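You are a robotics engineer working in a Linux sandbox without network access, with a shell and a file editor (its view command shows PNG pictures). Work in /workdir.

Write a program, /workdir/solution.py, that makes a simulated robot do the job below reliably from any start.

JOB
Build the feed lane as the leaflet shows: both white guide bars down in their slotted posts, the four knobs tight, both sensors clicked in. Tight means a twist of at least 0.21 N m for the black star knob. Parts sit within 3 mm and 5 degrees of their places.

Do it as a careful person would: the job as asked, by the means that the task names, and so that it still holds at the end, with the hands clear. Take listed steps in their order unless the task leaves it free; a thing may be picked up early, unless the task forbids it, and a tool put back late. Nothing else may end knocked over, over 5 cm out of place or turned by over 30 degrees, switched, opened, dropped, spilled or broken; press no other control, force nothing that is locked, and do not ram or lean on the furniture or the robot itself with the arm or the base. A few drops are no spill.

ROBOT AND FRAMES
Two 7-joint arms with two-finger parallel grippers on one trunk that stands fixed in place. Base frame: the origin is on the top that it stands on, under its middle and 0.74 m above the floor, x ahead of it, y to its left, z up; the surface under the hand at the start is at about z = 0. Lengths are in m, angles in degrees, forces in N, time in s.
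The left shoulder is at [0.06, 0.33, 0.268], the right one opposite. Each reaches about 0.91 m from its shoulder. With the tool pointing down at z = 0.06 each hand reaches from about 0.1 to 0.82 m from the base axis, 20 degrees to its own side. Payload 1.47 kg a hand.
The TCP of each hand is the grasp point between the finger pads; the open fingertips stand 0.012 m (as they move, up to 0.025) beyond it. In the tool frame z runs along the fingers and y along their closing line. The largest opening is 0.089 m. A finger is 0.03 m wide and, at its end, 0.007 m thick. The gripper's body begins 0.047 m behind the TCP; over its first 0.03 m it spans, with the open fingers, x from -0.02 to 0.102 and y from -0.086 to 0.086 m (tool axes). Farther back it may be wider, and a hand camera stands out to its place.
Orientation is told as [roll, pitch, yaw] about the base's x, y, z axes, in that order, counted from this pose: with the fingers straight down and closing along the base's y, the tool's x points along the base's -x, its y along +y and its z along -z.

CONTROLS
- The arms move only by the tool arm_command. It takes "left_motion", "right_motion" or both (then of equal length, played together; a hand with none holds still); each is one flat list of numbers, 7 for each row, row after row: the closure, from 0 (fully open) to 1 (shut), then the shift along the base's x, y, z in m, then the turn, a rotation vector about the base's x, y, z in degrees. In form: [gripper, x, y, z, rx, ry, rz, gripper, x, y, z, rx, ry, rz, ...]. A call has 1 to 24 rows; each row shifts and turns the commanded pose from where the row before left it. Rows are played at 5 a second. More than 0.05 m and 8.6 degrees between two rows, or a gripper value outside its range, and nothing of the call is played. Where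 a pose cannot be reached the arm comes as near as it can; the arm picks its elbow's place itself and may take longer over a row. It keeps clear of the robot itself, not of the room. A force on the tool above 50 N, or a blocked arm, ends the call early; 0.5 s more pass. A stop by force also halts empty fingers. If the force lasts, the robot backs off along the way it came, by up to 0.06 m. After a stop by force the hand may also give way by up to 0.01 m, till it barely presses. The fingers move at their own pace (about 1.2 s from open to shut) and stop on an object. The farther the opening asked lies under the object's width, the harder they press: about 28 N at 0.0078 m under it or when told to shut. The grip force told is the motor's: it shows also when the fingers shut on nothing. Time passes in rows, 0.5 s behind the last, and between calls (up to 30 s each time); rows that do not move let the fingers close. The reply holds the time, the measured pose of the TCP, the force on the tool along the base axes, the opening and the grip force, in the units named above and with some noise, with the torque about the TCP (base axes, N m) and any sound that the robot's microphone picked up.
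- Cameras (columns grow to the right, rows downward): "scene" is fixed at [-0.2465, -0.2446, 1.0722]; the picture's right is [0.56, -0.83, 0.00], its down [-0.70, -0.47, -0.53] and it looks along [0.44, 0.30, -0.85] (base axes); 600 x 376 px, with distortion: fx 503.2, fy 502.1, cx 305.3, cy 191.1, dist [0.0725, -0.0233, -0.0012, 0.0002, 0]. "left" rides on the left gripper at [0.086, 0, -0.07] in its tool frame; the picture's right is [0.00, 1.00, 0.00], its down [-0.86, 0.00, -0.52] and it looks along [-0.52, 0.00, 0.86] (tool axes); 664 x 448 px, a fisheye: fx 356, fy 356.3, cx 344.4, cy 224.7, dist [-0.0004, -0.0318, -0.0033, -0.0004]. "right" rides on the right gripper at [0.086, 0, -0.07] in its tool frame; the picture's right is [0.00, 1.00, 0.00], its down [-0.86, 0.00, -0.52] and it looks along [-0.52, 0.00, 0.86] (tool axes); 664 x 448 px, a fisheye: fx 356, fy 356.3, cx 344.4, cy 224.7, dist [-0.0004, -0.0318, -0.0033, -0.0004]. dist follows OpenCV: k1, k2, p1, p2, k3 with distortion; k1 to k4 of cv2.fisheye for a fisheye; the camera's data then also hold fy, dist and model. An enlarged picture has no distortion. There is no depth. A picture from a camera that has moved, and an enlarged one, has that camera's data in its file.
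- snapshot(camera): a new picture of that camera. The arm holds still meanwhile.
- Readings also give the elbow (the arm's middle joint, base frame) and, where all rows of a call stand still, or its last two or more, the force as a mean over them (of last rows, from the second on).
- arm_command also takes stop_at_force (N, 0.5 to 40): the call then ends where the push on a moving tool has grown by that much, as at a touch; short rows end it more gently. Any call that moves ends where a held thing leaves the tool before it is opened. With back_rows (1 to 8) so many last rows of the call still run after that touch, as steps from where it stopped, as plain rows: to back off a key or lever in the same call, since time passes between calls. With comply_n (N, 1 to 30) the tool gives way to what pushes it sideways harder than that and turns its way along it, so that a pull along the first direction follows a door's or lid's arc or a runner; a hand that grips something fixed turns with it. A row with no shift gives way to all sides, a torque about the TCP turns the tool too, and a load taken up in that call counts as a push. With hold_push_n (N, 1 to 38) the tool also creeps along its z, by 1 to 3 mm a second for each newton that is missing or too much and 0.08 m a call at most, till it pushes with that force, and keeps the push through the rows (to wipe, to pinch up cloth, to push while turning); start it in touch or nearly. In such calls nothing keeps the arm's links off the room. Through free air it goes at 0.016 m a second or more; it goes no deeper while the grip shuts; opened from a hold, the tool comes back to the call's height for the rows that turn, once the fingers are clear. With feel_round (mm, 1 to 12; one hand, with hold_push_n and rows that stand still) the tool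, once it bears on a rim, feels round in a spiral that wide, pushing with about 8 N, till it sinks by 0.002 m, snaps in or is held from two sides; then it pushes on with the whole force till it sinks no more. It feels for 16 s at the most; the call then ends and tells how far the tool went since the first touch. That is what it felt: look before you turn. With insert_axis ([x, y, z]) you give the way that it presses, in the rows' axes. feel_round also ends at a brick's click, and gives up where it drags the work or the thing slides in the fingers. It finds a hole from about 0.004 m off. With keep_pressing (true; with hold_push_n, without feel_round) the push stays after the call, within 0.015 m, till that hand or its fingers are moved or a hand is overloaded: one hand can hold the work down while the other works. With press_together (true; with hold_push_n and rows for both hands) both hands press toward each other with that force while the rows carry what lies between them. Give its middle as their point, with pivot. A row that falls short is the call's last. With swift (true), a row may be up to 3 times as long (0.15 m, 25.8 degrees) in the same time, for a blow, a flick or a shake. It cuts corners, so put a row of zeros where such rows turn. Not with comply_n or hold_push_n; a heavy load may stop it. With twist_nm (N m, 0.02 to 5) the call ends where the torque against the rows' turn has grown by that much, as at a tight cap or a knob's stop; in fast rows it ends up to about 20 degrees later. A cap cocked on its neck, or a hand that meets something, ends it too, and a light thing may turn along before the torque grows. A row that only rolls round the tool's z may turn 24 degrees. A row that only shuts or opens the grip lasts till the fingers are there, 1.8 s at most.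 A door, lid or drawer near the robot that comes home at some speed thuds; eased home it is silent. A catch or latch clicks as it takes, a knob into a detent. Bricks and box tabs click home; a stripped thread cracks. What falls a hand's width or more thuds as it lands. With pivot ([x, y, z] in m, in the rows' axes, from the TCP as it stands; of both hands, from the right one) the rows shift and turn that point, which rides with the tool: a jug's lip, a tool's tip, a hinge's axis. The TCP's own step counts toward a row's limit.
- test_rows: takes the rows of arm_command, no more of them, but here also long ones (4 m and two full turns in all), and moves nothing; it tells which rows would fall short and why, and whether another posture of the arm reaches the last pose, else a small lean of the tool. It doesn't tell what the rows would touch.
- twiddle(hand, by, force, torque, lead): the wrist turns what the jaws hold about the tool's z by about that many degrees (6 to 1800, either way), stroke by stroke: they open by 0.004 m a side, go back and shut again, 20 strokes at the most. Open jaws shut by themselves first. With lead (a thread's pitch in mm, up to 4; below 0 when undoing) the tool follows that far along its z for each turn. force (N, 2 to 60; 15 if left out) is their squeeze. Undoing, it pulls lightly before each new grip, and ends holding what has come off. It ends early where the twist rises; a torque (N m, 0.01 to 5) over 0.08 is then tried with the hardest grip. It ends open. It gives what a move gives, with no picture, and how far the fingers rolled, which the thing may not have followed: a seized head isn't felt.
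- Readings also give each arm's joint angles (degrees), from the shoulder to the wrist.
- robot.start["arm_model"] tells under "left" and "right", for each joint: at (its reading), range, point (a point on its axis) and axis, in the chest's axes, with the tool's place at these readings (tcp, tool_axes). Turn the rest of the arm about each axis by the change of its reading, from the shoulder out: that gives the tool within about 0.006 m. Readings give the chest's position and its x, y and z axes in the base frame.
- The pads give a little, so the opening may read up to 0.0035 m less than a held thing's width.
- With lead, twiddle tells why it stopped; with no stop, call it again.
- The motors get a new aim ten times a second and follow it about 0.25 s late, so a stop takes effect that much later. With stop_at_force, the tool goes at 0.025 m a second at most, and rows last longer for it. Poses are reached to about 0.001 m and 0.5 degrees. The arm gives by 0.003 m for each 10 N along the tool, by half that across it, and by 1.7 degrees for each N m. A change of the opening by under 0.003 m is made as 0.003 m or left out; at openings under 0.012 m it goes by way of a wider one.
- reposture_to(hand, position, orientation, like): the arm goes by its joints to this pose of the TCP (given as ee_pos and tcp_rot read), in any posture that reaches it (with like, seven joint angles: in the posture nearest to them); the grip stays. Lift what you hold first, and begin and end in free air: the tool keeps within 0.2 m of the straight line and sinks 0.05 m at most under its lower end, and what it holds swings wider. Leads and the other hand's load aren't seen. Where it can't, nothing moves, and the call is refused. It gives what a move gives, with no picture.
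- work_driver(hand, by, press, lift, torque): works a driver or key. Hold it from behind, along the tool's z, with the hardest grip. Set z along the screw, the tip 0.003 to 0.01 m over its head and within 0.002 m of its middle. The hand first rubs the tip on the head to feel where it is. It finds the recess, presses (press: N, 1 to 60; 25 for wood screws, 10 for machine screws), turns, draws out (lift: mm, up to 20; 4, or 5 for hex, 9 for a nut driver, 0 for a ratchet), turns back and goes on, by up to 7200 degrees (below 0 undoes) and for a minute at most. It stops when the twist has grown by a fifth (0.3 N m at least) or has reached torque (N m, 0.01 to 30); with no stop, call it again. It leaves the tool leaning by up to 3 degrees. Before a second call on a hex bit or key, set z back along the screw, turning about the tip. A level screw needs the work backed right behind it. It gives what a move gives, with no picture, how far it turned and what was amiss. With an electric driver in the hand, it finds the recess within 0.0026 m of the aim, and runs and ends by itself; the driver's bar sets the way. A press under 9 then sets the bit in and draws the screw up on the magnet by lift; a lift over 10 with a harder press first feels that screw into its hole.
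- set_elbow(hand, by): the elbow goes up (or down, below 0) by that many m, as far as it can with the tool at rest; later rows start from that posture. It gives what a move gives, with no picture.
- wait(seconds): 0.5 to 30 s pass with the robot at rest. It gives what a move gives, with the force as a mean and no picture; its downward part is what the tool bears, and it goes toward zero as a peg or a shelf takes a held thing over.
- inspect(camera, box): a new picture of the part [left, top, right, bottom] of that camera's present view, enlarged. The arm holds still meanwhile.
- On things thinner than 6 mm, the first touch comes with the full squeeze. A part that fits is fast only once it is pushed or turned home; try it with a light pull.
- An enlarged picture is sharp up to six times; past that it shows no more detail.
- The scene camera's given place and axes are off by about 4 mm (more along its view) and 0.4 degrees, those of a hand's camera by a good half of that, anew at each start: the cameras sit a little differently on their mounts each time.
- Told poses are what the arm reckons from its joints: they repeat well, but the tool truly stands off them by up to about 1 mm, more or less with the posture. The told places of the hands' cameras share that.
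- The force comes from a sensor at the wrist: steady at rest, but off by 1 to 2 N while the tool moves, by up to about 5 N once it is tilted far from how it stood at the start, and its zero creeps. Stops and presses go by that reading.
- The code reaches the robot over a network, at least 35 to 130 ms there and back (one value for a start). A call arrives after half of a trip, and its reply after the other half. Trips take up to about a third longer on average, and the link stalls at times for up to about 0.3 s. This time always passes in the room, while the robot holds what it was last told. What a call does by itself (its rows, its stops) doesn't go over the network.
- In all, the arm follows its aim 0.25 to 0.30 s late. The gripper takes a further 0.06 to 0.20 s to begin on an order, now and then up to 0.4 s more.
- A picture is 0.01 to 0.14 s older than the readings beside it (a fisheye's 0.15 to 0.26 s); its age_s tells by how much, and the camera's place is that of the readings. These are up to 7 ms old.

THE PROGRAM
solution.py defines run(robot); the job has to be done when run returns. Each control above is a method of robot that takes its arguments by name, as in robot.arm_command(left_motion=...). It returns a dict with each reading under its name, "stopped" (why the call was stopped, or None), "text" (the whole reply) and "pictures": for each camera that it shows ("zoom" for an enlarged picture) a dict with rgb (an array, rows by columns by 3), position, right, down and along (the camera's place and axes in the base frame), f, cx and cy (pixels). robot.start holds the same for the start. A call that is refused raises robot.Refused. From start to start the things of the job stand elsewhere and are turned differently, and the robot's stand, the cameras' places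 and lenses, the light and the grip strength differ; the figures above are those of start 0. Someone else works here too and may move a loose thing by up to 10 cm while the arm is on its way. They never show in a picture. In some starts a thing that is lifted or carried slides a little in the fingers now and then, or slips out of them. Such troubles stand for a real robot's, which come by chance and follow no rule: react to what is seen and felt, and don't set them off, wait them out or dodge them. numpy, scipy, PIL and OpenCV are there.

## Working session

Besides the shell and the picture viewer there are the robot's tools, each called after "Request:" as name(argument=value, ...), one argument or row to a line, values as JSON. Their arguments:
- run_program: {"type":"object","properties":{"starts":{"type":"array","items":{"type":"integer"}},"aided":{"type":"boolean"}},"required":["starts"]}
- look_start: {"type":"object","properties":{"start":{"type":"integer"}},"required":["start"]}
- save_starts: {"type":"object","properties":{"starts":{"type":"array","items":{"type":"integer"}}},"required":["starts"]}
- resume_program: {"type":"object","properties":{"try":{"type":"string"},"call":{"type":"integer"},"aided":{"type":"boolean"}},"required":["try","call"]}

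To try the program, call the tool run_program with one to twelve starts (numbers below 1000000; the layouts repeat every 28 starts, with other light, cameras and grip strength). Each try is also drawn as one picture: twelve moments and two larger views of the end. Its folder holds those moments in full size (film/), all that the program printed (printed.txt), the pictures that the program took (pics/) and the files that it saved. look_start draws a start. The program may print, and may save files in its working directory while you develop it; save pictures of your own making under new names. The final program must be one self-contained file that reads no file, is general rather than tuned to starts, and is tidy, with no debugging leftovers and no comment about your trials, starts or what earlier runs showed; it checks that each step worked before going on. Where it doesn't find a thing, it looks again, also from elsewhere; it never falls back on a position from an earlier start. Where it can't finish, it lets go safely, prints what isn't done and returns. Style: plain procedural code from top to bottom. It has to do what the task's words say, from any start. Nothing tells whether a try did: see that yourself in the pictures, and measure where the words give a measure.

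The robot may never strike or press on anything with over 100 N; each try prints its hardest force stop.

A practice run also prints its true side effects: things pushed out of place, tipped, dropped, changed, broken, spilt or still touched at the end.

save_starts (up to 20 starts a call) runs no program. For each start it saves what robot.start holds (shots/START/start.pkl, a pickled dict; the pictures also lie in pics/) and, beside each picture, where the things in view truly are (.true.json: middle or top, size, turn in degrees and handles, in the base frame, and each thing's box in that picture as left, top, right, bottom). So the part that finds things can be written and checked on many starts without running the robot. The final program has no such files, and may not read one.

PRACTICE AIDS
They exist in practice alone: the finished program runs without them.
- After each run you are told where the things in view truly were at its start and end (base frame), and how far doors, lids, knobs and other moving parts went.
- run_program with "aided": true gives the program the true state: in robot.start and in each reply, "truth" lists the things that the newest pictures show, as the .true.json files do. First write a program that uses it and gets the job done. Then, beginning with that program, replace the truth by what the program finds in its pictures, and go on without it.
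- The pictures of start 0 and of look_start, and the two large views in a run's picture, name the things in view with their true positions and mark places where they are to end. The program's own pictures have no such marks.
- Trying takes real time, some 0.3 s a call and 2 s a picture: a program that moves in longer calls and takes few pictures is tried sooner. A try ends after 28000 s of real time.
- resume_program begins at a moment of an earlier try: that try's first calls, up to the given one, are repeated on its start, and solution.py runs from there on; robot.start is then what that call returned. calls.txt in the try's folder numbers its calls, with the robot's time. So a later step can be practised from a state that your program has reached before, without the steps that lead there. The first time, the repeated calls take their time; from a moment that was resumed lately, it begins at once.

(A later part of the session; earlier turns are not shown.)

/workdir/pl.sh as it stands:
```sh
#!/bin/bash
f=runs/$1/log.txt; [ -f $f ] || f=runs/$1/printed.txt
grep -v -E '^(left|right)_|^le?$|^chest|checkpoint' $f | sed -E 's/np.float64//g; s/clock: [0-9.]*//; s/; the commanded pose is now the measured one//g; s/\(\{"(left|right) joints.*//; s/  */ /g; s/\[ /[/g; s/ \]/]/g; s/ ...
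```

```bash
cd /workdir && cat kv.py && ls runs/028_start36 | head -30 && ls runs/028_start36/film && cat src/i_work.py
```

```text
from devp import *
import glob, sys
def kload(f):
    k=pickle.load(open(f,'rb'))
    for p in k['pics']:
        p.rgb=cv2.imdecode(p.rgb,1).astype(np.float32); p.fingers=[(FINGER,T) for T in p.fingers]
    return k
def kthings(k,skip=None): return [(PLATE,k['plate'])]+[(SHAPES[p['kind']],p['pose']) for p in k['parts'] if not (skip and p['held'])]
def kview(run,n,which=-1,scale=1,gain=1.3):
    fs=sorted(glob.glob(f'runs/{run}/k_{n:04d}_*.pkl')); ks=[kload(f) for f in fs]; p=ks[0]['pics'][which]
    things=[(SHAPES[q['kind']],q['pose']) for q in ks[-1]['parts'] if norm(q['pose'][:3,3]-ks[0]['T'][:3,3])>0.02 or len(ks)>1 and not q['held']]
    im=cv2.resize(np.clip(p.rgb*gain,0,255).astype(np.uint8),None,fx=scale,fy=scale,interpolation=cv2.INTER_CUBIC)
    for k in ks:
        th=things+[(SHAPES[j['kind']],j['T']) for j in ks if j is not k]
        pts,_=visible_edges(p,SHAPES[k['kind']],k['T'],th)
        for u,v in (project(p,carry(k['T'],pts))+0.5)*scale-0.5: cv2.circle(im,(int(round(u*16)),int(round(v*16))),10,(0,255,255) if k['kind']=='plate' else (255,0,255),-1,cv2.LINE_AA,4)
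    cv2.putText(im,f'{run} {n} {ks[0]["tag"]}',(5,20),0,0.6,(255,255,0),1)
    return im
if __name__=='__main__':
    fake(0); ims=[]
    for a in sys.argv[2:]:
        n,w=(a.split(':')+['-1'])[:2]; ims.append(kview(sys.argv[1],int(n),int(w)))
    print([i.shape for i in ims]); show(ims,'m1.png',int(os.environ.get('COLS',3)))
calls.pkl
calls.txt
film
film.png
k_0048_survey.pkl
k_0058_survey.pkl
k_0061_survey.pkl
k_0064_survey.pkl
k_0068_survey.pkl
k_0072_survey.pkl
k_0075_survey.pkl
k_0080_survey.pkl
k_0083_survey.pkl
k_0086_survey.pkl
k_0090_survey.pkl
k_0095_survey.pkl
k_0098_survey.pkl
k_0103_survey.pkl
k_0107_survey.pkl
k_0110_survey.pkl
k_0113_survey.pkl
k_0117_survey.pkl
k_0121_survey.pkl
k_0124_survey.pkl
k_0128_survey.pkl
k_0131_survey.pkl
k_0134_survey.pkl
k_0137_survey.pkl
k_0140_survey.pkl
k_0144_survey.pkl
00_0s.png
01_49s.png
02_103s.png
03_148s.png
04_233s.png
05_367s.png
06_569s.png
07_755s.png
08_933s.png
09_1096s.png
10_1504s.png
11_1871s.png


# ------------------------------------------------------------------ picking up and setting down

def feel_toward(hand, T, push, step):
    """A straight move that ends at a touch; tells whether it did."""
    touched = bool(play(hand, rows_through(hand, [T], step, 2) + still(hand), stop_at_force=push))
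    check_hold(hand)
    return touched


def press(hand, push, rows=(), **options):
    """Creeps straight down until the tool pushes that hard, and keeps the push through the rows."""
    stopped = play(hand, still(hand, 2) + list(rows), hold_push_n=push, insert_axis=[0, 0, -1], **options)
    log("  pressed", push, options or "", (stopped or "")[:70], force(hand), extras())  # dbg
    check_hold(hand)


def slipped(hand):
    return bool(cell.held[hand]) and finger_gap(hand) < cell.held[hand].grasp.width - 0.006


def check_hold(hand):
    if slipped(hand):
        raise Trouble(f"the {cell.held[hand].kind} slipped out of the fingers")


def locate(part, pictures, slack):
    """Corrects a loose part's pose from close pictures; raises Trouble if it is not there any more."""
    spread = np.maximum(rest_spread(part.kind, part.pose, slack), (0, 0, 0.001, 0, 0, 0))
    if part.kind == "sensor":
        spread[3:5] = 3 if part.pose[2, 2] < 0.9 else 0.5
    if part.kind == "bar" and slack < 0.002:        # from close by its ends are out of sight
        spread[0] = 0.0001
    frame = flat(*part.pose[:3, 3], yaw_of(part.pose))
    fit = refit(SHAPES[part.kind], part.pose, pictures, known_things(part), spread, 40, frame)
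    log("locate", part.kind, carry(inv(frame), fit.pose[:3, 3]) * 1000, turn_between(part.pose, fit.pose), fit.support, fit.shares[:2], fit.doubt[:3] * 1000)  # dbg
    keep(pictures, "locate", part.kind, fit.pose)  # dbg
    if fit.support < max(0.75 * BELIEF[part.kind][1], 0.2) or fit.shares[:2].min() < 0.12:
        forget(part)
        raise Trouble(f"the {part.kind} is not where it was seen")
    part.pose = fit.pose


def look_again(hand, part):
    """Makes sure of a part, and of what lies round it, from where the hand hovers."""
    play(hand, still(hand))
    picture = snapshot(hand)
    try:
        locate(part, [picture], 0.003)
    finally:
        notice(picture)


def pick(part, route):
    hand, grasp = route.hand, route.move.grasp
    go_to(route)
    cell.closure[hand] = 1 - route.move.gap / FULL_GAP
    look_again(hand, part)
    move = pick_move(part, grasp, part.pose, route.move.skew)
    if not move:
        raise Trouble(f"there is no room round the {part.kind}")
    start, out, tool, *lifts = move.poses[1:]
    cell.closure[hand] = 1 - move.gap / FULL_GAP
    glide(hand, start, raised(out, 0.025))
    locate(part, [enlargement(hand, corners_of(part.kind, part.pose))], 0.001)
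    part.pose = nudged(part.pose, turn=(0, 0, move.skew))
    tool, back = part.pose @ grasp.tool, apart(out, tool)[0]
    glide(hand, backed(tool, back))
    if feel_toward(hand, tool, 5, 0.005):
        forget(part)
        raise Trouble(f"the fingers met something on the way to the {part.kind}")
    offset, idle = carry(inv(tcp(hand)), tool[:3, 3]), torque(hand)
    set_gap(hand, grasp.width - 0.01)
    play(hand, still(hand, 2))
    log("grip", finger_gap(hand) * 1000, offset * 1000, force(hand))  # dbg
    if not -0.004 < finger_gap(hand) - grasp.width < 0.003:
        forget(part)
        raise Trouble(f"the fingers did not close on the {part.kind} as expected")
    if part.kind == "strip" and abs(finger_gap(hand) - grasp.width) > 0.001:        # it is 2 mm wider than high
        part.pose = part.pose @ pose(turn=(-90 if fallen(part.kind, part.pose) else 90, 0, 0))
        raise Trouble("the strip lies on another side than it seemed")
    if part.kind in ("strip", "block", "bridge"):       # long things may have been moved lengthwise in the meantime
        locate(part, [snapshot(hand)], 0.001)
    part.grip, part.grasp, cell.held[hand] = pose(offset * (1, 0, 1)) @ inv(grasp.tool), grasp, part
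    shift = tcp(hand) @ inv(move.tool)
    glide(hand, shift @ lifts[0], step=0.005)
    if part.kind == "bar" and norm(torque(hand) - idle) > 0.2:
        glide(hand, shift @ move.tool, step=0.005)
        forget(part)
        raise Trouble("the bar was not taken by its middle")
    glide(hand, *(shift @ T for T in lifts[1:]), step=0.02)
    check_hold(hand)


def shove(part, route):
    """Pushes a part over the bench with the shut fingers, and looks where it went."""
    hand, (_, out, tool, end, *_) = route.hand, route.move.poses
    go_to(route)
    cell.setbacks.append(cell.trying)
    glide(hand, out)
    if not feel_toward(hand, tool, 5, 0.005):
        jammed = feel_toward(hand, end, 8, 0.004)
        log("pushed", jammed, (tcp(hand)[:3, 3] - tool[:3, 3]) * 1000, force(hand))  # dbg
        glide(hand, nudged(tcp(hand), 0.004 * unit((tool - end)[:3, 3])))
    forget(part)
    rise(hand)
    survey([part.kind], everywhere=False)


def measure_grip(hand, pictures):
    """Corrects the pose of the held part in the fingers, where it may have slid or turned."""
    part = cell.held[hand]
    form, things, tool = SHAPES[part.kind], known_things(part), tcp(hand)
    lengthwise = 0.02 if part.kind == "bar" else 1      # the ends of a held bar are out of sight
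    fits = [refit(form, tool @ part.grip, pictures, things, (lengthwise * slide, 0.0005, slide, 0.3, turn, 0.3), starts, tool)
            for slide, turn, starts in ((0.001, 1, 24), (0.005, 6, 100))]
    fit = fits[1] if fits[1].support > fits[0].support + 0.05 else fits[0]
    change = inv(tool) @ fit.pose @ inv(part.grip)
    log("in hand", change[:3, 3] * 1000, turn_between(np.eye(4), change), np.array([f.support for f in fits]), fit.shares[:3])  # dbg
    keep(pictures, "grip", part.kind, fit.pose)  # dbg
    part.grip = inv(tool) @ fit.pose


def hover(hand, goal, height, more=()):
    """Holds the part that high over the goal, and measures how it sits in the fingers from pictures that also cover
    more points; gives the pictures. If it has turned far, the arm's way is planned anew."""
    part = cell.held[hand]
    for _ in range(3):
        glide(hand, raised(goal @ inv(part.grip), height))
        pictures = [snapshot(hand), enlargement(hand, np.vstack([corners_of(part.kind, place_of(part)), *more]))]
        measure_grip(hand, pictures)
        if apart(inv(part.grip), part.grasp.tool)[1] < 10:
            return pictures
        log("turned in the fingers")  # dbg
        part.grasp = SimpleNamespace(tool=inv(part.grip), width=part.grasp.width)
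        rise(hand)
        bring(hand, [goal])
    raise Trouble(f"the {part.kind} keeps turning in the fingers")


def let_go(hand):
    part = cell.held[hand]
    part.pose = place_of(part)
    set_gap(hand, part.grasp.width + 0.008)
    cell.held[hand] = None
    rise(hand)


def rise(hand):
    """Draws the hand up until it, and what it holds, is over everything on the bench."""
    step = 0.01 if cell.held[hand] else 0.03
    if cleared(tcp(hand), present_gripper(hand))[2, 3] > tcp(hand)[2, 3] + 0.015:
        glide(hand, raised(tcp(hand), 0.02) if cell.held[hand] else backed(tcp(hand), 0.04), step=0.01, slack=0.025)
        glide(hand, cleared(tcp(hand), present_gripper(hand)), step=step, slack=0.012)


def bring(hand, goals):
    """Carries the held part over one of the goals, and tells which."""
    part = cell.held[hand]
    moves = filter(None, (place_move(part, part.grasp, goal) for goal in goals))
    options = [(move.cost + strain(hand, move) + apart(tcp(hand), move.tool)[1] / 200, hand, (move,)) for move in moves]
    routes = easiest(options, 80)
    if not routes:
        raise Trouble(f"the {part.kind} cannot be brought to its place")
    go_to(routes[0])
    check_hold(hand)
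    return routes[0].move.goal


def set_down(hand, goals):
    """Puts the held part on the bench at one of the goals."""
    part, goal = cell.held[hand], bring(hand, goals)
    for height in (place_of(part)[2, 3] - goal[2, 3], 0.04):
        hover(hand, goal, height)
    tool = goal @ inv(part.grip)
    if feel_toward(hand, raised(tool, 0.012), 5, 0.005):
        raise Trouble(f"something lies where the {part.kind} was to be put")
    feel_toward(hand, raised(tool, -0.015), 3, 0.002)
    log("set down", (tcp(hand)[:3, 3] - tool[:3, 3]) * 1000)  # dbg
    let_go(hand)
    part.pose = goal


# ------------------------------------------------------------------ fitting

# How far above its seat a part can first meet what it goes on or into.
ENTRY = {"strip": 0.005, "block": 0.005, "post": 0.134, "bar": 0.1, "bridge": 0.029, "knob": 0.009, "sensor": 0.024}
# How high a part may still seem to stand when it is down; the pockets are only 5 mm deep.
SEATED = {"strip": 0.0012, "block": 0.0022, "post": 0.0022, "bar": 0.006, "bridge": 0.004, "knob": 0.0035, "sensor": 0.004}
THREAD = 0.008      # how far a knob goes down as it is screwed on
TWIST, SWING = 0.35, 30     # N m to which a knob is tightened; degrees to each side of a stroke by hand


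def measure_base(kind, pictures, near):
    """The shift that takes what a part goes on from where it is known to where these pictures show it."""
    form, T, things = PLATE, cell.plate, known_things()[1:]
    if kind == "sensor":
        bridge = min((p for p in cell.parts if p.kind == "bridge"), key=lambda p: norm(p.pose[:3, 3] - near))
        form, T, things = SHAPES["bridge"], bridge.pose, known_things(bridge)
    fit = refit(form, T, pictures, things, (0.001, 0.001, 0.001, 0.1, 0.1, 0.2), 40, pose(near))
    shift = fit.pose @ inv(T)
    log("base", (carry(shift, near) - near) * 1000, turn_between(np.eye(4), shift), fit.support, fit.doubt[:3] * 1000)  # dbg
    keep(pictures, "plate", "bridge" if kind == "sensor" else "plate", fit.pose)  # dbg
    return shift if fit.support > 0.25 else np.eye(4)


def line_up(hand, goal):
    """Looks at the held part and at its place, and brings it just over the entry. Gives the tool's pose for the goal."""
    part = cell.held[hand]
    entry = ENTRY[part.kind]
    mouth = carry(goal, (0, 0, entry - SHAPES[part.kind].half[2]))
    pictures = hover(hand, goal, entry + 0.025, mouth + 0.03 * BOX_CORNERS[:4] * (1, 1, 0))
    if part.kind != "bar":          # a held bar hides the plate
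        goal = measure_base(part.kind, pictures, mouth) @ goal
    tool = goal @ inv(part.grip)
    glide(hand, raised(tool, entry + 0.008), step=0.01)
    return tool


def height_over(hand, tool):
    return tcp(hand)[2, 3] - tool[2, 3]


def work_down(hand, goal):
    """Lowers the held part until it bears at the goal, feeling round wherever it catches."""
    kind = cell.held[hand].kind
    for _ in range(4):
        tool = line_up(hand, goal)
        if not feel_toward(hand, raised(tool, ENTRY[kind] - 0.02), 4, 0.002) and ENTRY[kind] > 0.016:
            feel_toward(hand, raised(tool, -0.01), 5, 0.004)
        log("sank", height_over(hand, tool) * 1000, force(hand))  # dbg
        before = np.inf
        while height_over(hand, tool) < before - 0.002:
            before = height_over(hand, tool)
            for push, options in ((5, {}), (10, {"feel_round": 4})):
                press(hand, push, **options)
                log("  at", (tcp(hand)[:3, 3] - tool[:3, 3]) * 1000)  # dbg
                if height_over(hand, tool) < SEATED[kind]:
                    return
        glide(hand, raised(tcp(hand), ENTRY[kind] + 0.012 - height_over(hand, tool)), step=0.008, slack=0.02)
    raise Trouble(f"the {kind} does not go in")


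def lower_bar(hand, goal):
    """Lowers a bar into both slots. An end that lands on its post twists the wrist; the bar is then moved away from it."""
    entry, stride, last = ENTRY["bar"], 0.002, 0
    for _ in range(7):
        tool = line_up(hand, goal)
        idle = torque(hand)
        glide(hand, raised(tool, entry - 0.004), step=0.002)
        lever = np.cross((0, 0, 1), torque(hand) - idle) @ goal[:3, 0]
        log("bar lever", lever, torque(hand) - idle, force(hand))  # dbg
        if abs(lever) < 0.13:
            for _ in range(7):
                feel_toward(hand, raised(tcp(hand), -0.008 - height_over(hand, tool)), 7, 0.004)
                log("sank", height_over(hand, tool) * 1000, force(hand), torque(hand) - idle)  # dbg
                if height_over(hand, tool) < SEATED["bar"]:
                    return
                glide(hand, nudged(tcp(hand), 0.001 * unit(force(hand) * (1, 1, 0))))
            break
        stride, last = stride / 2 if lever * last < 0 else stride, lever
        goal = goal @ pose((-stride * np.sign(lever), 0, 0))
        glide(hand, raised(tcp(hand), entry + 0.015 - height_over(hand, tool)), step=0.008)
    raise Trouble("the bar does not go in")


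def shows_colour(picture, kind, T):
    """Whether the top of a part at pose T has the part's colour, as far as the picture shows it."""
    form, eye = SHAPES[kind], picture.pose[:3, 3]
    marks = rectangle(-0.006, 0, 0.008, 0.01) if kind == "post" else CORNERS * np.maximum(0.4 * form.half, form.half - 0.008)[:2]
    pixels = to_top_view(eye, carry(T, np.c_[marks, np.full(4, form.half[2])]))[None]
    colours, free = colour_maps(picture)
    return not colours or (sample(np.float32(free & ~colours[form.colour]), pixels) > 0.5).sum() < 2


def check_seat(hand, part, goal):
    """Looks whether a part that was let go sits at the goal, and raises Trouble if not."""
    corners = corners_of(part.kind, goal)
    views = [[snapshot(hand), enlargement(hand, corners)]]
    if part.kind == "strip":        # its height shows only from the side
        aside = view_from_above(goal[:3, 3] + (0.13, 0, 0), 0.27) or view_from_above(goal[:3, 3] - (0.13, 0, 0), 0.27)
        views += [[aside, enlargement(aside.hand, corners)]] if aside else []
    for view in views:
        back = inv(measure_base(part.kind, view, goal[:3, 3]))
        for picture in view:
            picture.pose, picture.fingers = back @ picture.pose, [(form, back @ T) for form, T in picture.fingers]
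    pictures = sum(views, [])
    fit = refit(SHAPES[part.kind], goal, pictures, known_things(part), (0.001, 0.001, 0.003, 1, 1, 0.5), 60)
    shift, angle = fit.pose[:3, 3] - goal[:3, 3], apart(goal, fit.pose)[1]
    log("seat", part.kind, shift * 1000, turn_between(goal, fit.pose), fit.support, fit.doubt[:3] * 1000)  # dbg
    keep(pictures, "after", part.kind, fit.pose)  # dbg
    # An empty seat shares many edges with an angular part.
    if fit.support < 0.3 or not (SHAPES[part.kind].spins or all(shows_colour(view[0], part.kind, fit.pose) for view in views)):
        forget(part)
        raise Trouble(f"the {part.kind} is not on its seat")
    if part.kind == "strip":        # one end may ride on the pocket's rim
        shift[2] += SHAPES["strip"].half[0] * abs(fit.pose[2, 0])
    if norm(shift[:2]) > 0.003 or shift[2] > SEATED[part.kind] + 0.0008 or angle > 5:
        part.pose = fit.pose if part.seat is None else goal
        raise Trouble(f"the {part.kind} does not sit right")


def fit_in(hand, goals, seat):
    """Puts the held part on its seat. Knobs and sensors have yet to be made fast after that."""
    part, goal = cell.held[hand], bring(hand, goals)
    resting = raised(goal, THREAD) if part.kind == "knob" else goal
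    cell.heard = ""
    try:
        (lower_bar if part.kind == "bar" else work_down)(hand, resting)
    except Trouble:
        play(hand, still(hand, 4))
        if not slipped(hand):       # a part that slips out here may well drop into its seat
            raise
        log("slipped over the seat")  # dbg
    let_go(hand)
    check_seat(hand, part, resting)
    part.pose, part.seat, part.fast = goal, seat, part.kind != "knob" and (part.kind != "sensor" or "snap" in cell.heard)


def twiddle_down(hand):
    """Screws a knob down by rolling the wrist; tells whether it got tight."""
    top = tcp(hand)
    for _ in range(6):
        stopped = call("twiddle", hand=hand, by=1800, force=20, torque=TWIST, lead=1.25)
        cell.aim[hand] = tcp(hand)
        log("twiddle", stopped, height_over(hand, top) * 1000, joints(hand), extras())  # dbg
        if stopped or height_over(hand, top) < -THREAD - 0.003:
            break
    return "twist" in (stopped or "")


def swing_down(hand, gap):
    """Screws a knob down by swinging the hand, which may be tilted, round it; tells whether it got tight."""
    def rows(opening, angle=0, count=1):
        return [[1 - opening / FULL_GAP, 0, 0, 0, 0, 0, angle / count]] * count

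    for stroke in range(45):
        stopped = play(hand, rows(gap) + rows(gap, 2 * SWING if stroke else SWING, 8) + rows(gap) + rows(0.015)) or \
            play(hand, rows(0.015, -2 * SWING, 12), twist_nm=TWIST)
        if stopped:
            log("stroke", stroke, stopped[:80], finger_gap(hand) * 1000, torque(hand), force(hand))  # dbg
            return "torque grew" in stopped
    return False


def tighten(part):
    """Turns a knob that sits on its stud until it is down on the bridge and tight."""
    route = plan_reach(part, -0.008, 0.042, (0, 15, -15, 25, -25), SWING)
    hand, tool = route.hand, route.move.tool
    log("reach", hand, slant_of(tool), route.cost, route.way[-1])  # dbg
    go_to(route)
    set_gap(hand, route.move.gap)
    upright = slant_of(tool) < 5
    if feel_toward(hand, raised(tool, 0.01 * upright), 5, 0.005):
        raise Trouble("the fingers met something on the way to the knob")
    tight = upright and twiddle_down(hand) or swing_down(hand, route.move.gap)
    set_gap(hand, route.move.gap)
    glide(hand, raised(tcp(hand), -height_over(hand, route.move.poses[0])), step=0.01, slack=0.02)
    check_seat(hand, part, part.pose)
    if not tight:
        raise Trouble("the knob is not tight yet")
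    part.fast = True


def click_in(part):
    """Presses on a sensor that sits in its bridge until it snaps in."""
    route = plan_reach(part, SHAPES["sensor"].half[2], 0)
    hand, tool = route.hand, route.move.tool
    go_to(route)
    glide(hand, raised(tool, 0.012))
    feel_toward(hand, raised(tool, -0.004), 3, 0.002)
    log("touch", height_over(hand, tool) * 1000, force(hand), extras())  # dbg
    for push in (28, 37):
        if "snap" not in cell.heard:
            press(hand, push)
            log("  at", (tcp(hand)[:3, 3] - tool[:3, 3]) * 1000)  # dbg
    glide(hand, route.move.poses[0], step=0.01, slack=0.02)
    check_seat(hand, part, part.pose)
    if "snap" not in cell.heard:
        raise Trouble("the sensor did not click")
    part.fast = True


# ------------------------------------------------------------------ the job

def open_seats(kind):
    taken = [part.seat for part in cell.parts if part.kind == kind]
    return sorted(((n, cell.plate @ T) for n, T in enumerate(seats(kind)) if n not in taken), key=lambda s: s[1][1, 3])


def move_out(part, seat, most_cost=np.inf, keep_out=()):
    """Takes a part to a better place on the bench, and stands it up if it has fallen; tells whether there was a way."""
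    toppled = fallen(part.kind, part.pose)
    plan = plan_righting(part, seat) if toppled else plan_relay(part, seat, keep_out)
    if not plan or plan.cost > most_cost:
        return False
    log("relay", part.kind, plan.route.hand, part.pose[:3, 3], plan.goals[0][:3, 3], plan.goals[0][2, 2], slant_of(plan.route.move.tool), plan.cost)  # dbg
    pick(part, plan.route)
    set_down(plan.route.hand, plan.goals)
    if toppled:
        forget(part)
        survey([part.kind], everywhere=False)
    return True


def slide_out(part):
    route = plan_push(part)
    if route:
        log("push", part.kind, route.hand, part.pose[:3, 3], (route.move.poses[3] - route.move.tool)[:3, 3], route.move.tool[:3, 2], slant_of(route.move.tool), route.cost)  # dbg
        shove(part, route)
    return bool(route)


def near(kind, T, part, distance):
    return room_for(kind, T, [(part.pose, SHAPES[part.kind].half)]) < distance


def clear_round(kind, spots, within=0.06):
    """Moves away one of the other parts that crowd a part of this kind at these poses; tells whether it did."""
    boxes = [(T, SHAPES[kind].half + within) for T in spots]
    crowd = sorted(((room_for(p.kind, p.pose, boxes), p) for p in loose() if p.kind in ORDER and p.kind != kind), key=lambda c: c[0])
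    return any(move_out(part, open_seats(part.kind)[0][1], keep_out=boxes)
               for room, part in crowd if room < 0 and open_seats(part.kind))


def fit_next(kind):
    """Brings one more part of a kind to its seat, or nearer to it, or clears what is in its way."""
    for _ in range(2):
        survey([kind, *cell.lost], everywhere=not loose(kind))
    if not loose(kind):
        raise Impasse(f"no further {kind} is to be seen")
    parts, places = sorted(loose(kind), key=lambda part: part.pose[1, 3]), open_seats(kind)
    pairs = [(part, (seat, T)) for part, (seat, T) in list(zip(parts, places)) + list(product(parts, places))
             if not any(near(kind, T, p, 0.002) for p in loose() if p is not part)]
    for part, (seat, T) in pairs:
        plan = not fallen(kind, part.pose) and plan_fitting(part, part.pose, T)
        if plan and plan.route.cost > 4 and move_out(part, T, plan.cost - 3):
            return
        if plan:
            log("plan", kind, plan.route.hand, part.pose[:3, 3], seat, slant_of(plan.route.move.tool), plan.cost)  # dbg
            pick(part, plan.route)
            fit_in(plan.route.hand, plan.goals, seat)
            return
    if not (any(move_out(part, T) for part, (_, T) in pairs) or any(slide_out(part) for part in parts) or
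            clear_round(kind, [part.pose for part in parts] + [T for _, T in places]) or
            clear_round(kind, [part.pose for part in parts], 0.15)):
        cell.setbacks, cell.trying = [], None
        raise Trouble(f"no {kind} can be reached")


def clear_ahead(kind):
    """Moves away a later part that the growing lane would put out of reach; tells whether all is clear."""
    for part in loose():
        if part.sure and part.kind in ORDER[ORDER.index(kind) + 1:] and \
                room_for(part.kind, part.pose, cell.fixed[1:2]) < 0.15 and not at_its_turn(can_take, part, part.pose):
            log("ahead", part.kind, part.pose[:3, 3])  # dbg
            if move_out(part, open_seats(part.kind)[0][1]) or slide_out(part) or \
                    any(clear_round(part.kind, [part.pose], within) for within in (0.06, 0.15)):
                return False
    return True


def recover(put_back):
    """After a trouble: brings both hands up, empty. What they hold goes to a free place, or back to where it was."""
    for hand in HANDS:
        part = cell.held[hand]
        play(hand, still(hand, 4))
        if slipped(hand):
            forget(part)
        if not cell.held[hand] and finger_gap(hand) > (1 - cell.closure[hand]) * FULL_GAP + 0.002:
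            set_gap(hand, finger_gap(hand) + 0.009)
        rise(hand)
        if cell.held[hand]:
            set_down(hand, ([] if put_back else free_poses(part, tcp(hand)[:3, 3])) or [part.pose])


def attempt(step, *arguments):
    """Runs a step and, if it goes wrong, says why and makes the hands free again."""
    for action, given in [(step, arguments)] + [(recover, [put_back]) for put_back in (False, False, True, False, True)]:
        cell.trying = None
        try:
            return action(*given)
        except Trouble as trouble:
            print(f"Trouble: {trouble}.")
            cell.setbacks += [cell.trying] if cell.trying else []
    raise Impasse("the hands could not be made free")


def setup(robot):
    cell.robot, cell.reply, cell.rng = robot, robot.start, np.random.default_rng(0)
    cell.parts, cell.lost, cell.lost_at, cell.setbacks, cell.trying, cell.heard = [], {}, None, [], None, ""
    cell.arms = {hand: build_arm(hand) for hand in HANDS}
    cell.mast = np.vstack([beads(*c) for c in MAST_CAPSULES])
    cell.closure = {hand: 0.0 for hand in HANDS}
    cell.held = {hand: None for hand in HANDS}
    cell.aim = {hand: tcp(hand) for hand in HANDS}
    cell.mount = {hand: np.eye(4) for hand in HANDS}
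    cell.camera_place = {hand: carry(inv(tcp(hand)), robot.start["pictures"][hand]["position"]) for hand in HANDS}
    cell.lens = {hand: read_picture(hand, robot.start["pictures"][hand]) for hand in HANDS}
    # Until the plate is found, the leaflet and the walls are taken to be as near as they can be.
    cell.fixed = [box((0.44, -2, 0), (0.7, 2, 0.3))]
    cell.bench = np.array([(-0.1, -0.9), (0.66, 0.9)])
    cell.wall_x, cell.wall_y = 0.66, min(-0.48, (present_spheres("right")[0] @ (0, 1, 0, -1)).min() - 0.02)


def still_to_do(kind):
    return COUNTS[kind] - sum(part.fast for part in cell.parts if part.kind == kind)


def build():
    for kind in ORDER:
        for _ in range(8 if kind in ("post", "bar") else 0):
            if attempt(clear_ahead, kind):
                break
        for _ in range(4 * COUNTS[kind] + 8):
            waiting = [part for part in cell.parts if part.seat is not None and not part.fast]
            checkpoint() if still_to_do(kind) else 0  # dbg
            if waiting:
                attempt(tighten if waiting[0].kind == "knob" else click_in, waiting[0])
            elif still_to_do(kind):
                attempt(fit_next, kind)
        if still_to_do(kind):
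            raise Impasse(f"not every {kind} could be fitted")


def stand_back():
    """Empties the hands and takes them up, clear of the lane."""
    for hand, side in zip(HANDS, (1, -1)):
        if cell.held[hand]:
            play(hand, rows_through(hand, [raised(tcp(hand), -tcp(hand)[2, 3])], 0.005, 2), stop_at_force=3)
            let_go(hand)
        rise(hand)
        aim_camera(hand, np.array([0.35, 0.35 * side, 0]), 0.5, yaws_near(present_yaw(hand)))


def run(robot):
    setup(robot)
    for steps in ((find_plate, calibrate, lambda: survey(COUNTS), build), (stand_back,)):
        try:
            for step in steps:
                step()
        except (Trouble, Impasse) as trouble:
            print(f"Stopped: {trouble}.")
    undone = [f"{still_to_do(kind)} of {COUNTS[kind]} {kind}s" for kind in ORDER if still_to_do(kind)]
    print("Not fitted: " + ", ".join(undone) + "." if undone else "The feed lane is built.")
```

```bash
cd /workdir && OMP_NUM_THREADS=1 COLS=2 python3 kv.py 028_start36 265:0 265:1 273:0 273:1
```

```text
[(448, 664, 3), (664, 664, 3), (448, 664, 3), (664, 664, 3)]
```

View /workdir/pics/m1.png

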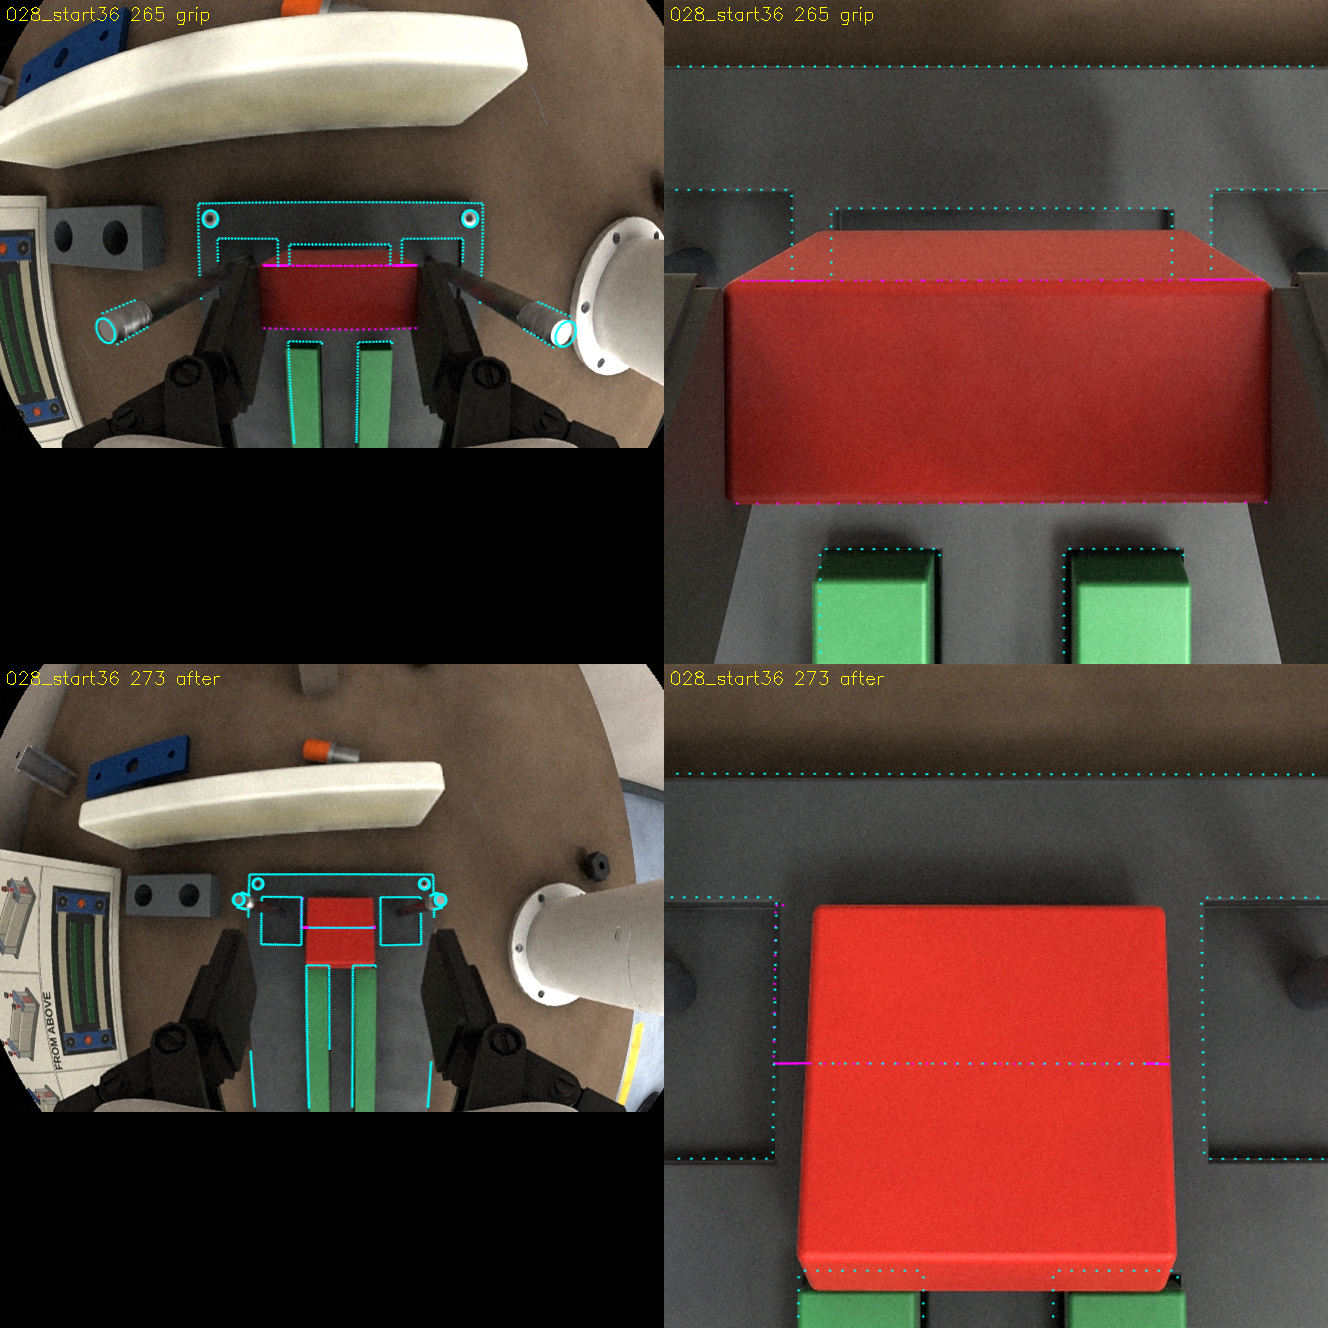

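```bash
cd /workdir && for r in $(ls -d runs/028_* | sed 's#runs/##'); do echo "== $r"; ./pl.sh $r | awk '/plan block|relay block/{f=1} /plan post|relay post|ahead/{f=0} f' | grep -E "plan|relay|grip|in hand|sank|seat|Trouble|  at|\] at" | cut -c1-140; done
```

```text
== 028_start29
[220 295s] plan block left [.435 .277 .027] 0 30.0 .0
[232 311s] grip 54.0 [-.169 .207 -.419] [.05 .18 1.25]
[242 323s] in hand [1.06 -0 1.72] [-.01 -7.95 .01] [.649 .737] [.742 1 .755]
[244 327s] sank 3.91 [0 .2 1.1]
[245 328s] at [.59 -.2 3.71]
[246 342s] at [-7.61 3.4 5.11]
[250 344s] in hand [.192 -.004 -.572] [.03 -.123 -.067] [.644 .644] [.677 .999 .687]
[252 348s] sank 3.85 [.1 -.4 1.]
[253 349s] at [.13 -.38 3.75]
[254 362s] at [-7.97 3.32 5.15]
[258 365s] in hand [.16 -.001 -.141] [.072 .003 -.067] [.644 .645] [.68 .998 .685]
[260 368s] sank 4.04 [.1 .1 .8]
[261 369s] at [-.14 -.4 3.94]
[262 382s] at [-8.94 2.5 5.04]
[266 384s] in hand [-.044 -.003 -.042] [.013 -.03 -.031] [.639 .639] [.673 .997 .677]
[268 388s] sank 3.84 [-.3 0 1.]
[269 389s] at [.4 -.4 3.74]
[270 406s] at [-2.7 2.3 3.74]
[272 408s] Trouble: the block does not go in.
[282 422s] in hand [-3.14 0 1.07] [-.01 7.33 .05] [.549 .638] [.625 .629 .651]
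[285 424s] in hand [.103 .034 .007] [.03 .051 -.022] [.581 .581] [.554 .624 .581]
[291 435s] plan block left [.295 .391 .027] 0 30.0 .0
[302 450s] grip 54.0 [.196 -.138 .261] [-.15 .5 .68]
[311 461s] in hand [-.291 .02 .036] [.048 -.259 .018] [.611 .611] [.591 .674 .642]
[313 466s] sank .412 [.1 .2 .8]
[314 466s] at [.348 -.771 .412]
[319 471s] seat block [.372 .261 -.009] [-.361 -.059 .023] .682 [.041 .162 .195]
== 028_start31
[149 196s] plan block left [.131 .55 .027] 0 .018 1.55
[159 210s] grip 22.0 [-.497 -.002 -.47] [.23 .76 .11]
[168 221s] in hand [.208 -.281 .439] [-.187 -.161 -.108] [.659 .659] [.531 .765 .677]
[170 224s] sank 3.34 [-.1 .6 -.8]
[171 225s] at [-.004 -.111 .439]
[176 230s] seat block [-.173 -.605 .495] [.07 .169 -.117] .631 [.235 .07 .417]
== 028_start36
[243 330s] plan block left [.533 .245 .027] 0 30.01 1.046
[254 344s] grip 53.9 [-.025 .737 -.019] [-.58 -.6 .33]
[265 359s] in hand [.81 -0 1.73] [.04 -7.7 -.05] [.578 .635] [.65 .999 .667]
[267 363s] sank 2.06 [-.5 -.3 .5]
[268 364s] at [.28 -.42 2.06]
[273 368s] seat block [2.29 .51 -3.71] [-.595 .813 -.217] .301 [.395 .228 .741]
== 028_start37
[145 197s] relay block right [.162 .283 .027] [.445 -.042 .027] 1.0 15.0 3.33
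[158 220s] grip 54.1 [-.177 -.237 .19] [-.36 -.14 .4]
[166 229s] in hand [-.796 -.666 -.082] [-.037 -.179 .09] [.582 .623] [.638 .504 .599]
[169 231s] in hand [.208 -.179 -.079] [-.071 -.141 .097] [.644 .645] [.697 .525 .681]
[174 241s] plan block right [.445 -.042 .027] 0 .0 .0
[185 255s] grip 21.9 [-.162 -.102 -.178] [.11 .21 -.09]
[193 263s] in hand [-.55 -.915 .627] [-.506 -.201 .175] [.528 .53] [.421 .643 .621]
[195 267s] sank .151 [-.5 .1 .6]
[196 268s] at [.361 .153 .051]
[201 273s] seat block [1.46 -.69 2.26] [-.298 -.274 .134] .603 [.244 .07 .422]
== 028_start38
[145 186s] plan block left [.609 .402 .027] 0 .026 .0
[157 202s] grip 21.9 [-.273 .246 -.19] [-.02 .24 .17]
[167 214s] in hand [-.198 -.23 .142] [-.358 -.391 .016] [.611 .613] [.574 .68 .693]
[169 218s] sank .799 [.3 .1 .6]
[170 219s] at [.14 -.658 .699]
[175 224s] seat block [.602 -.263 1.245] [-.163 -.134 -.044] .614 [.221 .069 .403]
== 028_start39
[142 195s] plan block right [.543 .111 .027] 0 .019 2.34
[153 211s] grip 22.1 [.308 -.429 .107] [.06 .34 .72]
[163 226s] in hand [-.049 .504 -.293] [.47 -.299 -.185] [.636 .637] [.464 .771 .628]
[165 230s] sank .333 [.3 .2 1.]
[166 231s] at [.899 -.107 .233]
[171 236s] seat block [.2 -.379 .766] [.094 .384 -.248] .613 [.24 .071 .416]
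== 028_start45
[147 195s] plan block left [.398 .242 .027] 0 .009 .065
[157 208s] grip 21.9 [-.06 -.178 -.016] [.05 .06 .27]
[165 217s] in hand [.83 .229 -.908] [-.008 .653 .078] [.5 .499] [.425 .618 .582]
[167 220s] sank 5.11 [.9 .6 -.4]
[168 222s] at [.58 -.01 1.81]
[173 226s] seat block [-.138 -.62 .715] [-.017 -.877 .105] .604 [.238 .069 .413]
== 028_start51
[282 392s] plan block left [.432 .332 .027] 0 .028 .0
[292 406s] grip 22.0 [-.29 -.086 -.045] [.24 -.69 .22]
[303 422s] in hand [-.069 -.196 1.402] [-.16 -.302 .048] [.582 .556] [.521 .656 .657]
[305 426s] sank .415 [.4 -.3 .]
[306 428s] at [.14 -1.01 .415]
[311 432s] seat block [.72 -.78 1.79] [-.131 -.291 .042] .586 [.242 .069 .417]
== 028_start53
[208 269s] plan block left [.126 -.11 .027] 0 29.98 3.57
[222 291s] grip 54.0 [.302 .035 .134] [.55 -1.5 .64]
[231 301s] in hand [-.741 -.129 -.13] [.137 -.29 -.109] [.574 .574] [.568 .615 .605]
[233 305s] sank .313 [1.4 -.8 -.6]
[234 306s] at [.323 .156 .213]
[239 311s] seat block [-.139 .508 .066] [-.91 .027 .051] .659 [.042 .175 .201]
== 028_start56
[163 236s] plan block left [.292 .516 .027] 0 .011 .21
[175 252s] grip 22.1 [-.345 .114 -.2] [.37 -.13 .5]
[184 262s] in hand [.207 -.133 .453] [-.34 .016 -.048] [.633 .623] [.504 .76 .664]
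[186 266s] sank .701 [.2 0 1.2]
[187 268s] at [.212 -.142 .601]
[192 272s] seat block [.3 -.05 3.66] [.136 .274 -.348] .667 [.233 .062 .719]
[192 272s] Trouble: the block does not sit right.
[194 277s] plan block left [.235 .036 .042] 0 .306 .0
[205 292s] grip 22.1 [.209 .041 .171] [.26 -.12 .65]
[213 299s] in hand [.217 -.29 .629] [-.338 -.754 -.149] [.608 .612] [.581 .667 .737]
[215 303s] sank .831 [.3 .3 .6]
[216 304s] at [.159 -.561 .731]
[221 309s] seat block [.18 -.448 .625] [-.288 -.115 -.201] .612 [.24 .07 .436]
== 028_start63
[188 256s] plan block right [.268 .053 .027] 0 .006 1.89
[198 270s] grip 22.0 [-.533 .031 .035] [.16 .08 .26]
[207 280s] in hand [-.04 -.1 1.53] [-.301 .108 .101] [.549 .551] [.469 .644 .637]
[209 284s] sank 3.51 [-.1 .1 -.8]
[210 285s] at [.072 -.537 -.086]
[215 289s] seat block [.776 -.078 .794] [-.036 -.456 .172] .564 [.244 .071 .427]
== 028_start69
[155 230s] plan block right [.535 .15 .027] 0 .009 2.11
[166 245s] grip 22.1 [.147 .212 .054] [-.38 .03 .61]
[176 258s] in hand [-.397 -.657 -.486] [-.54 -.046 .034] [.666 .665] [.589 .746 .695]
[178 262s] sank -.044 [-.7 -.2 1.2]
[179 263s] at [.677 .278 -.144]
[184 267s] seat block [.344 .015 .585] [.085 .395 -.014] .622 [.24 .069 .42]
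```

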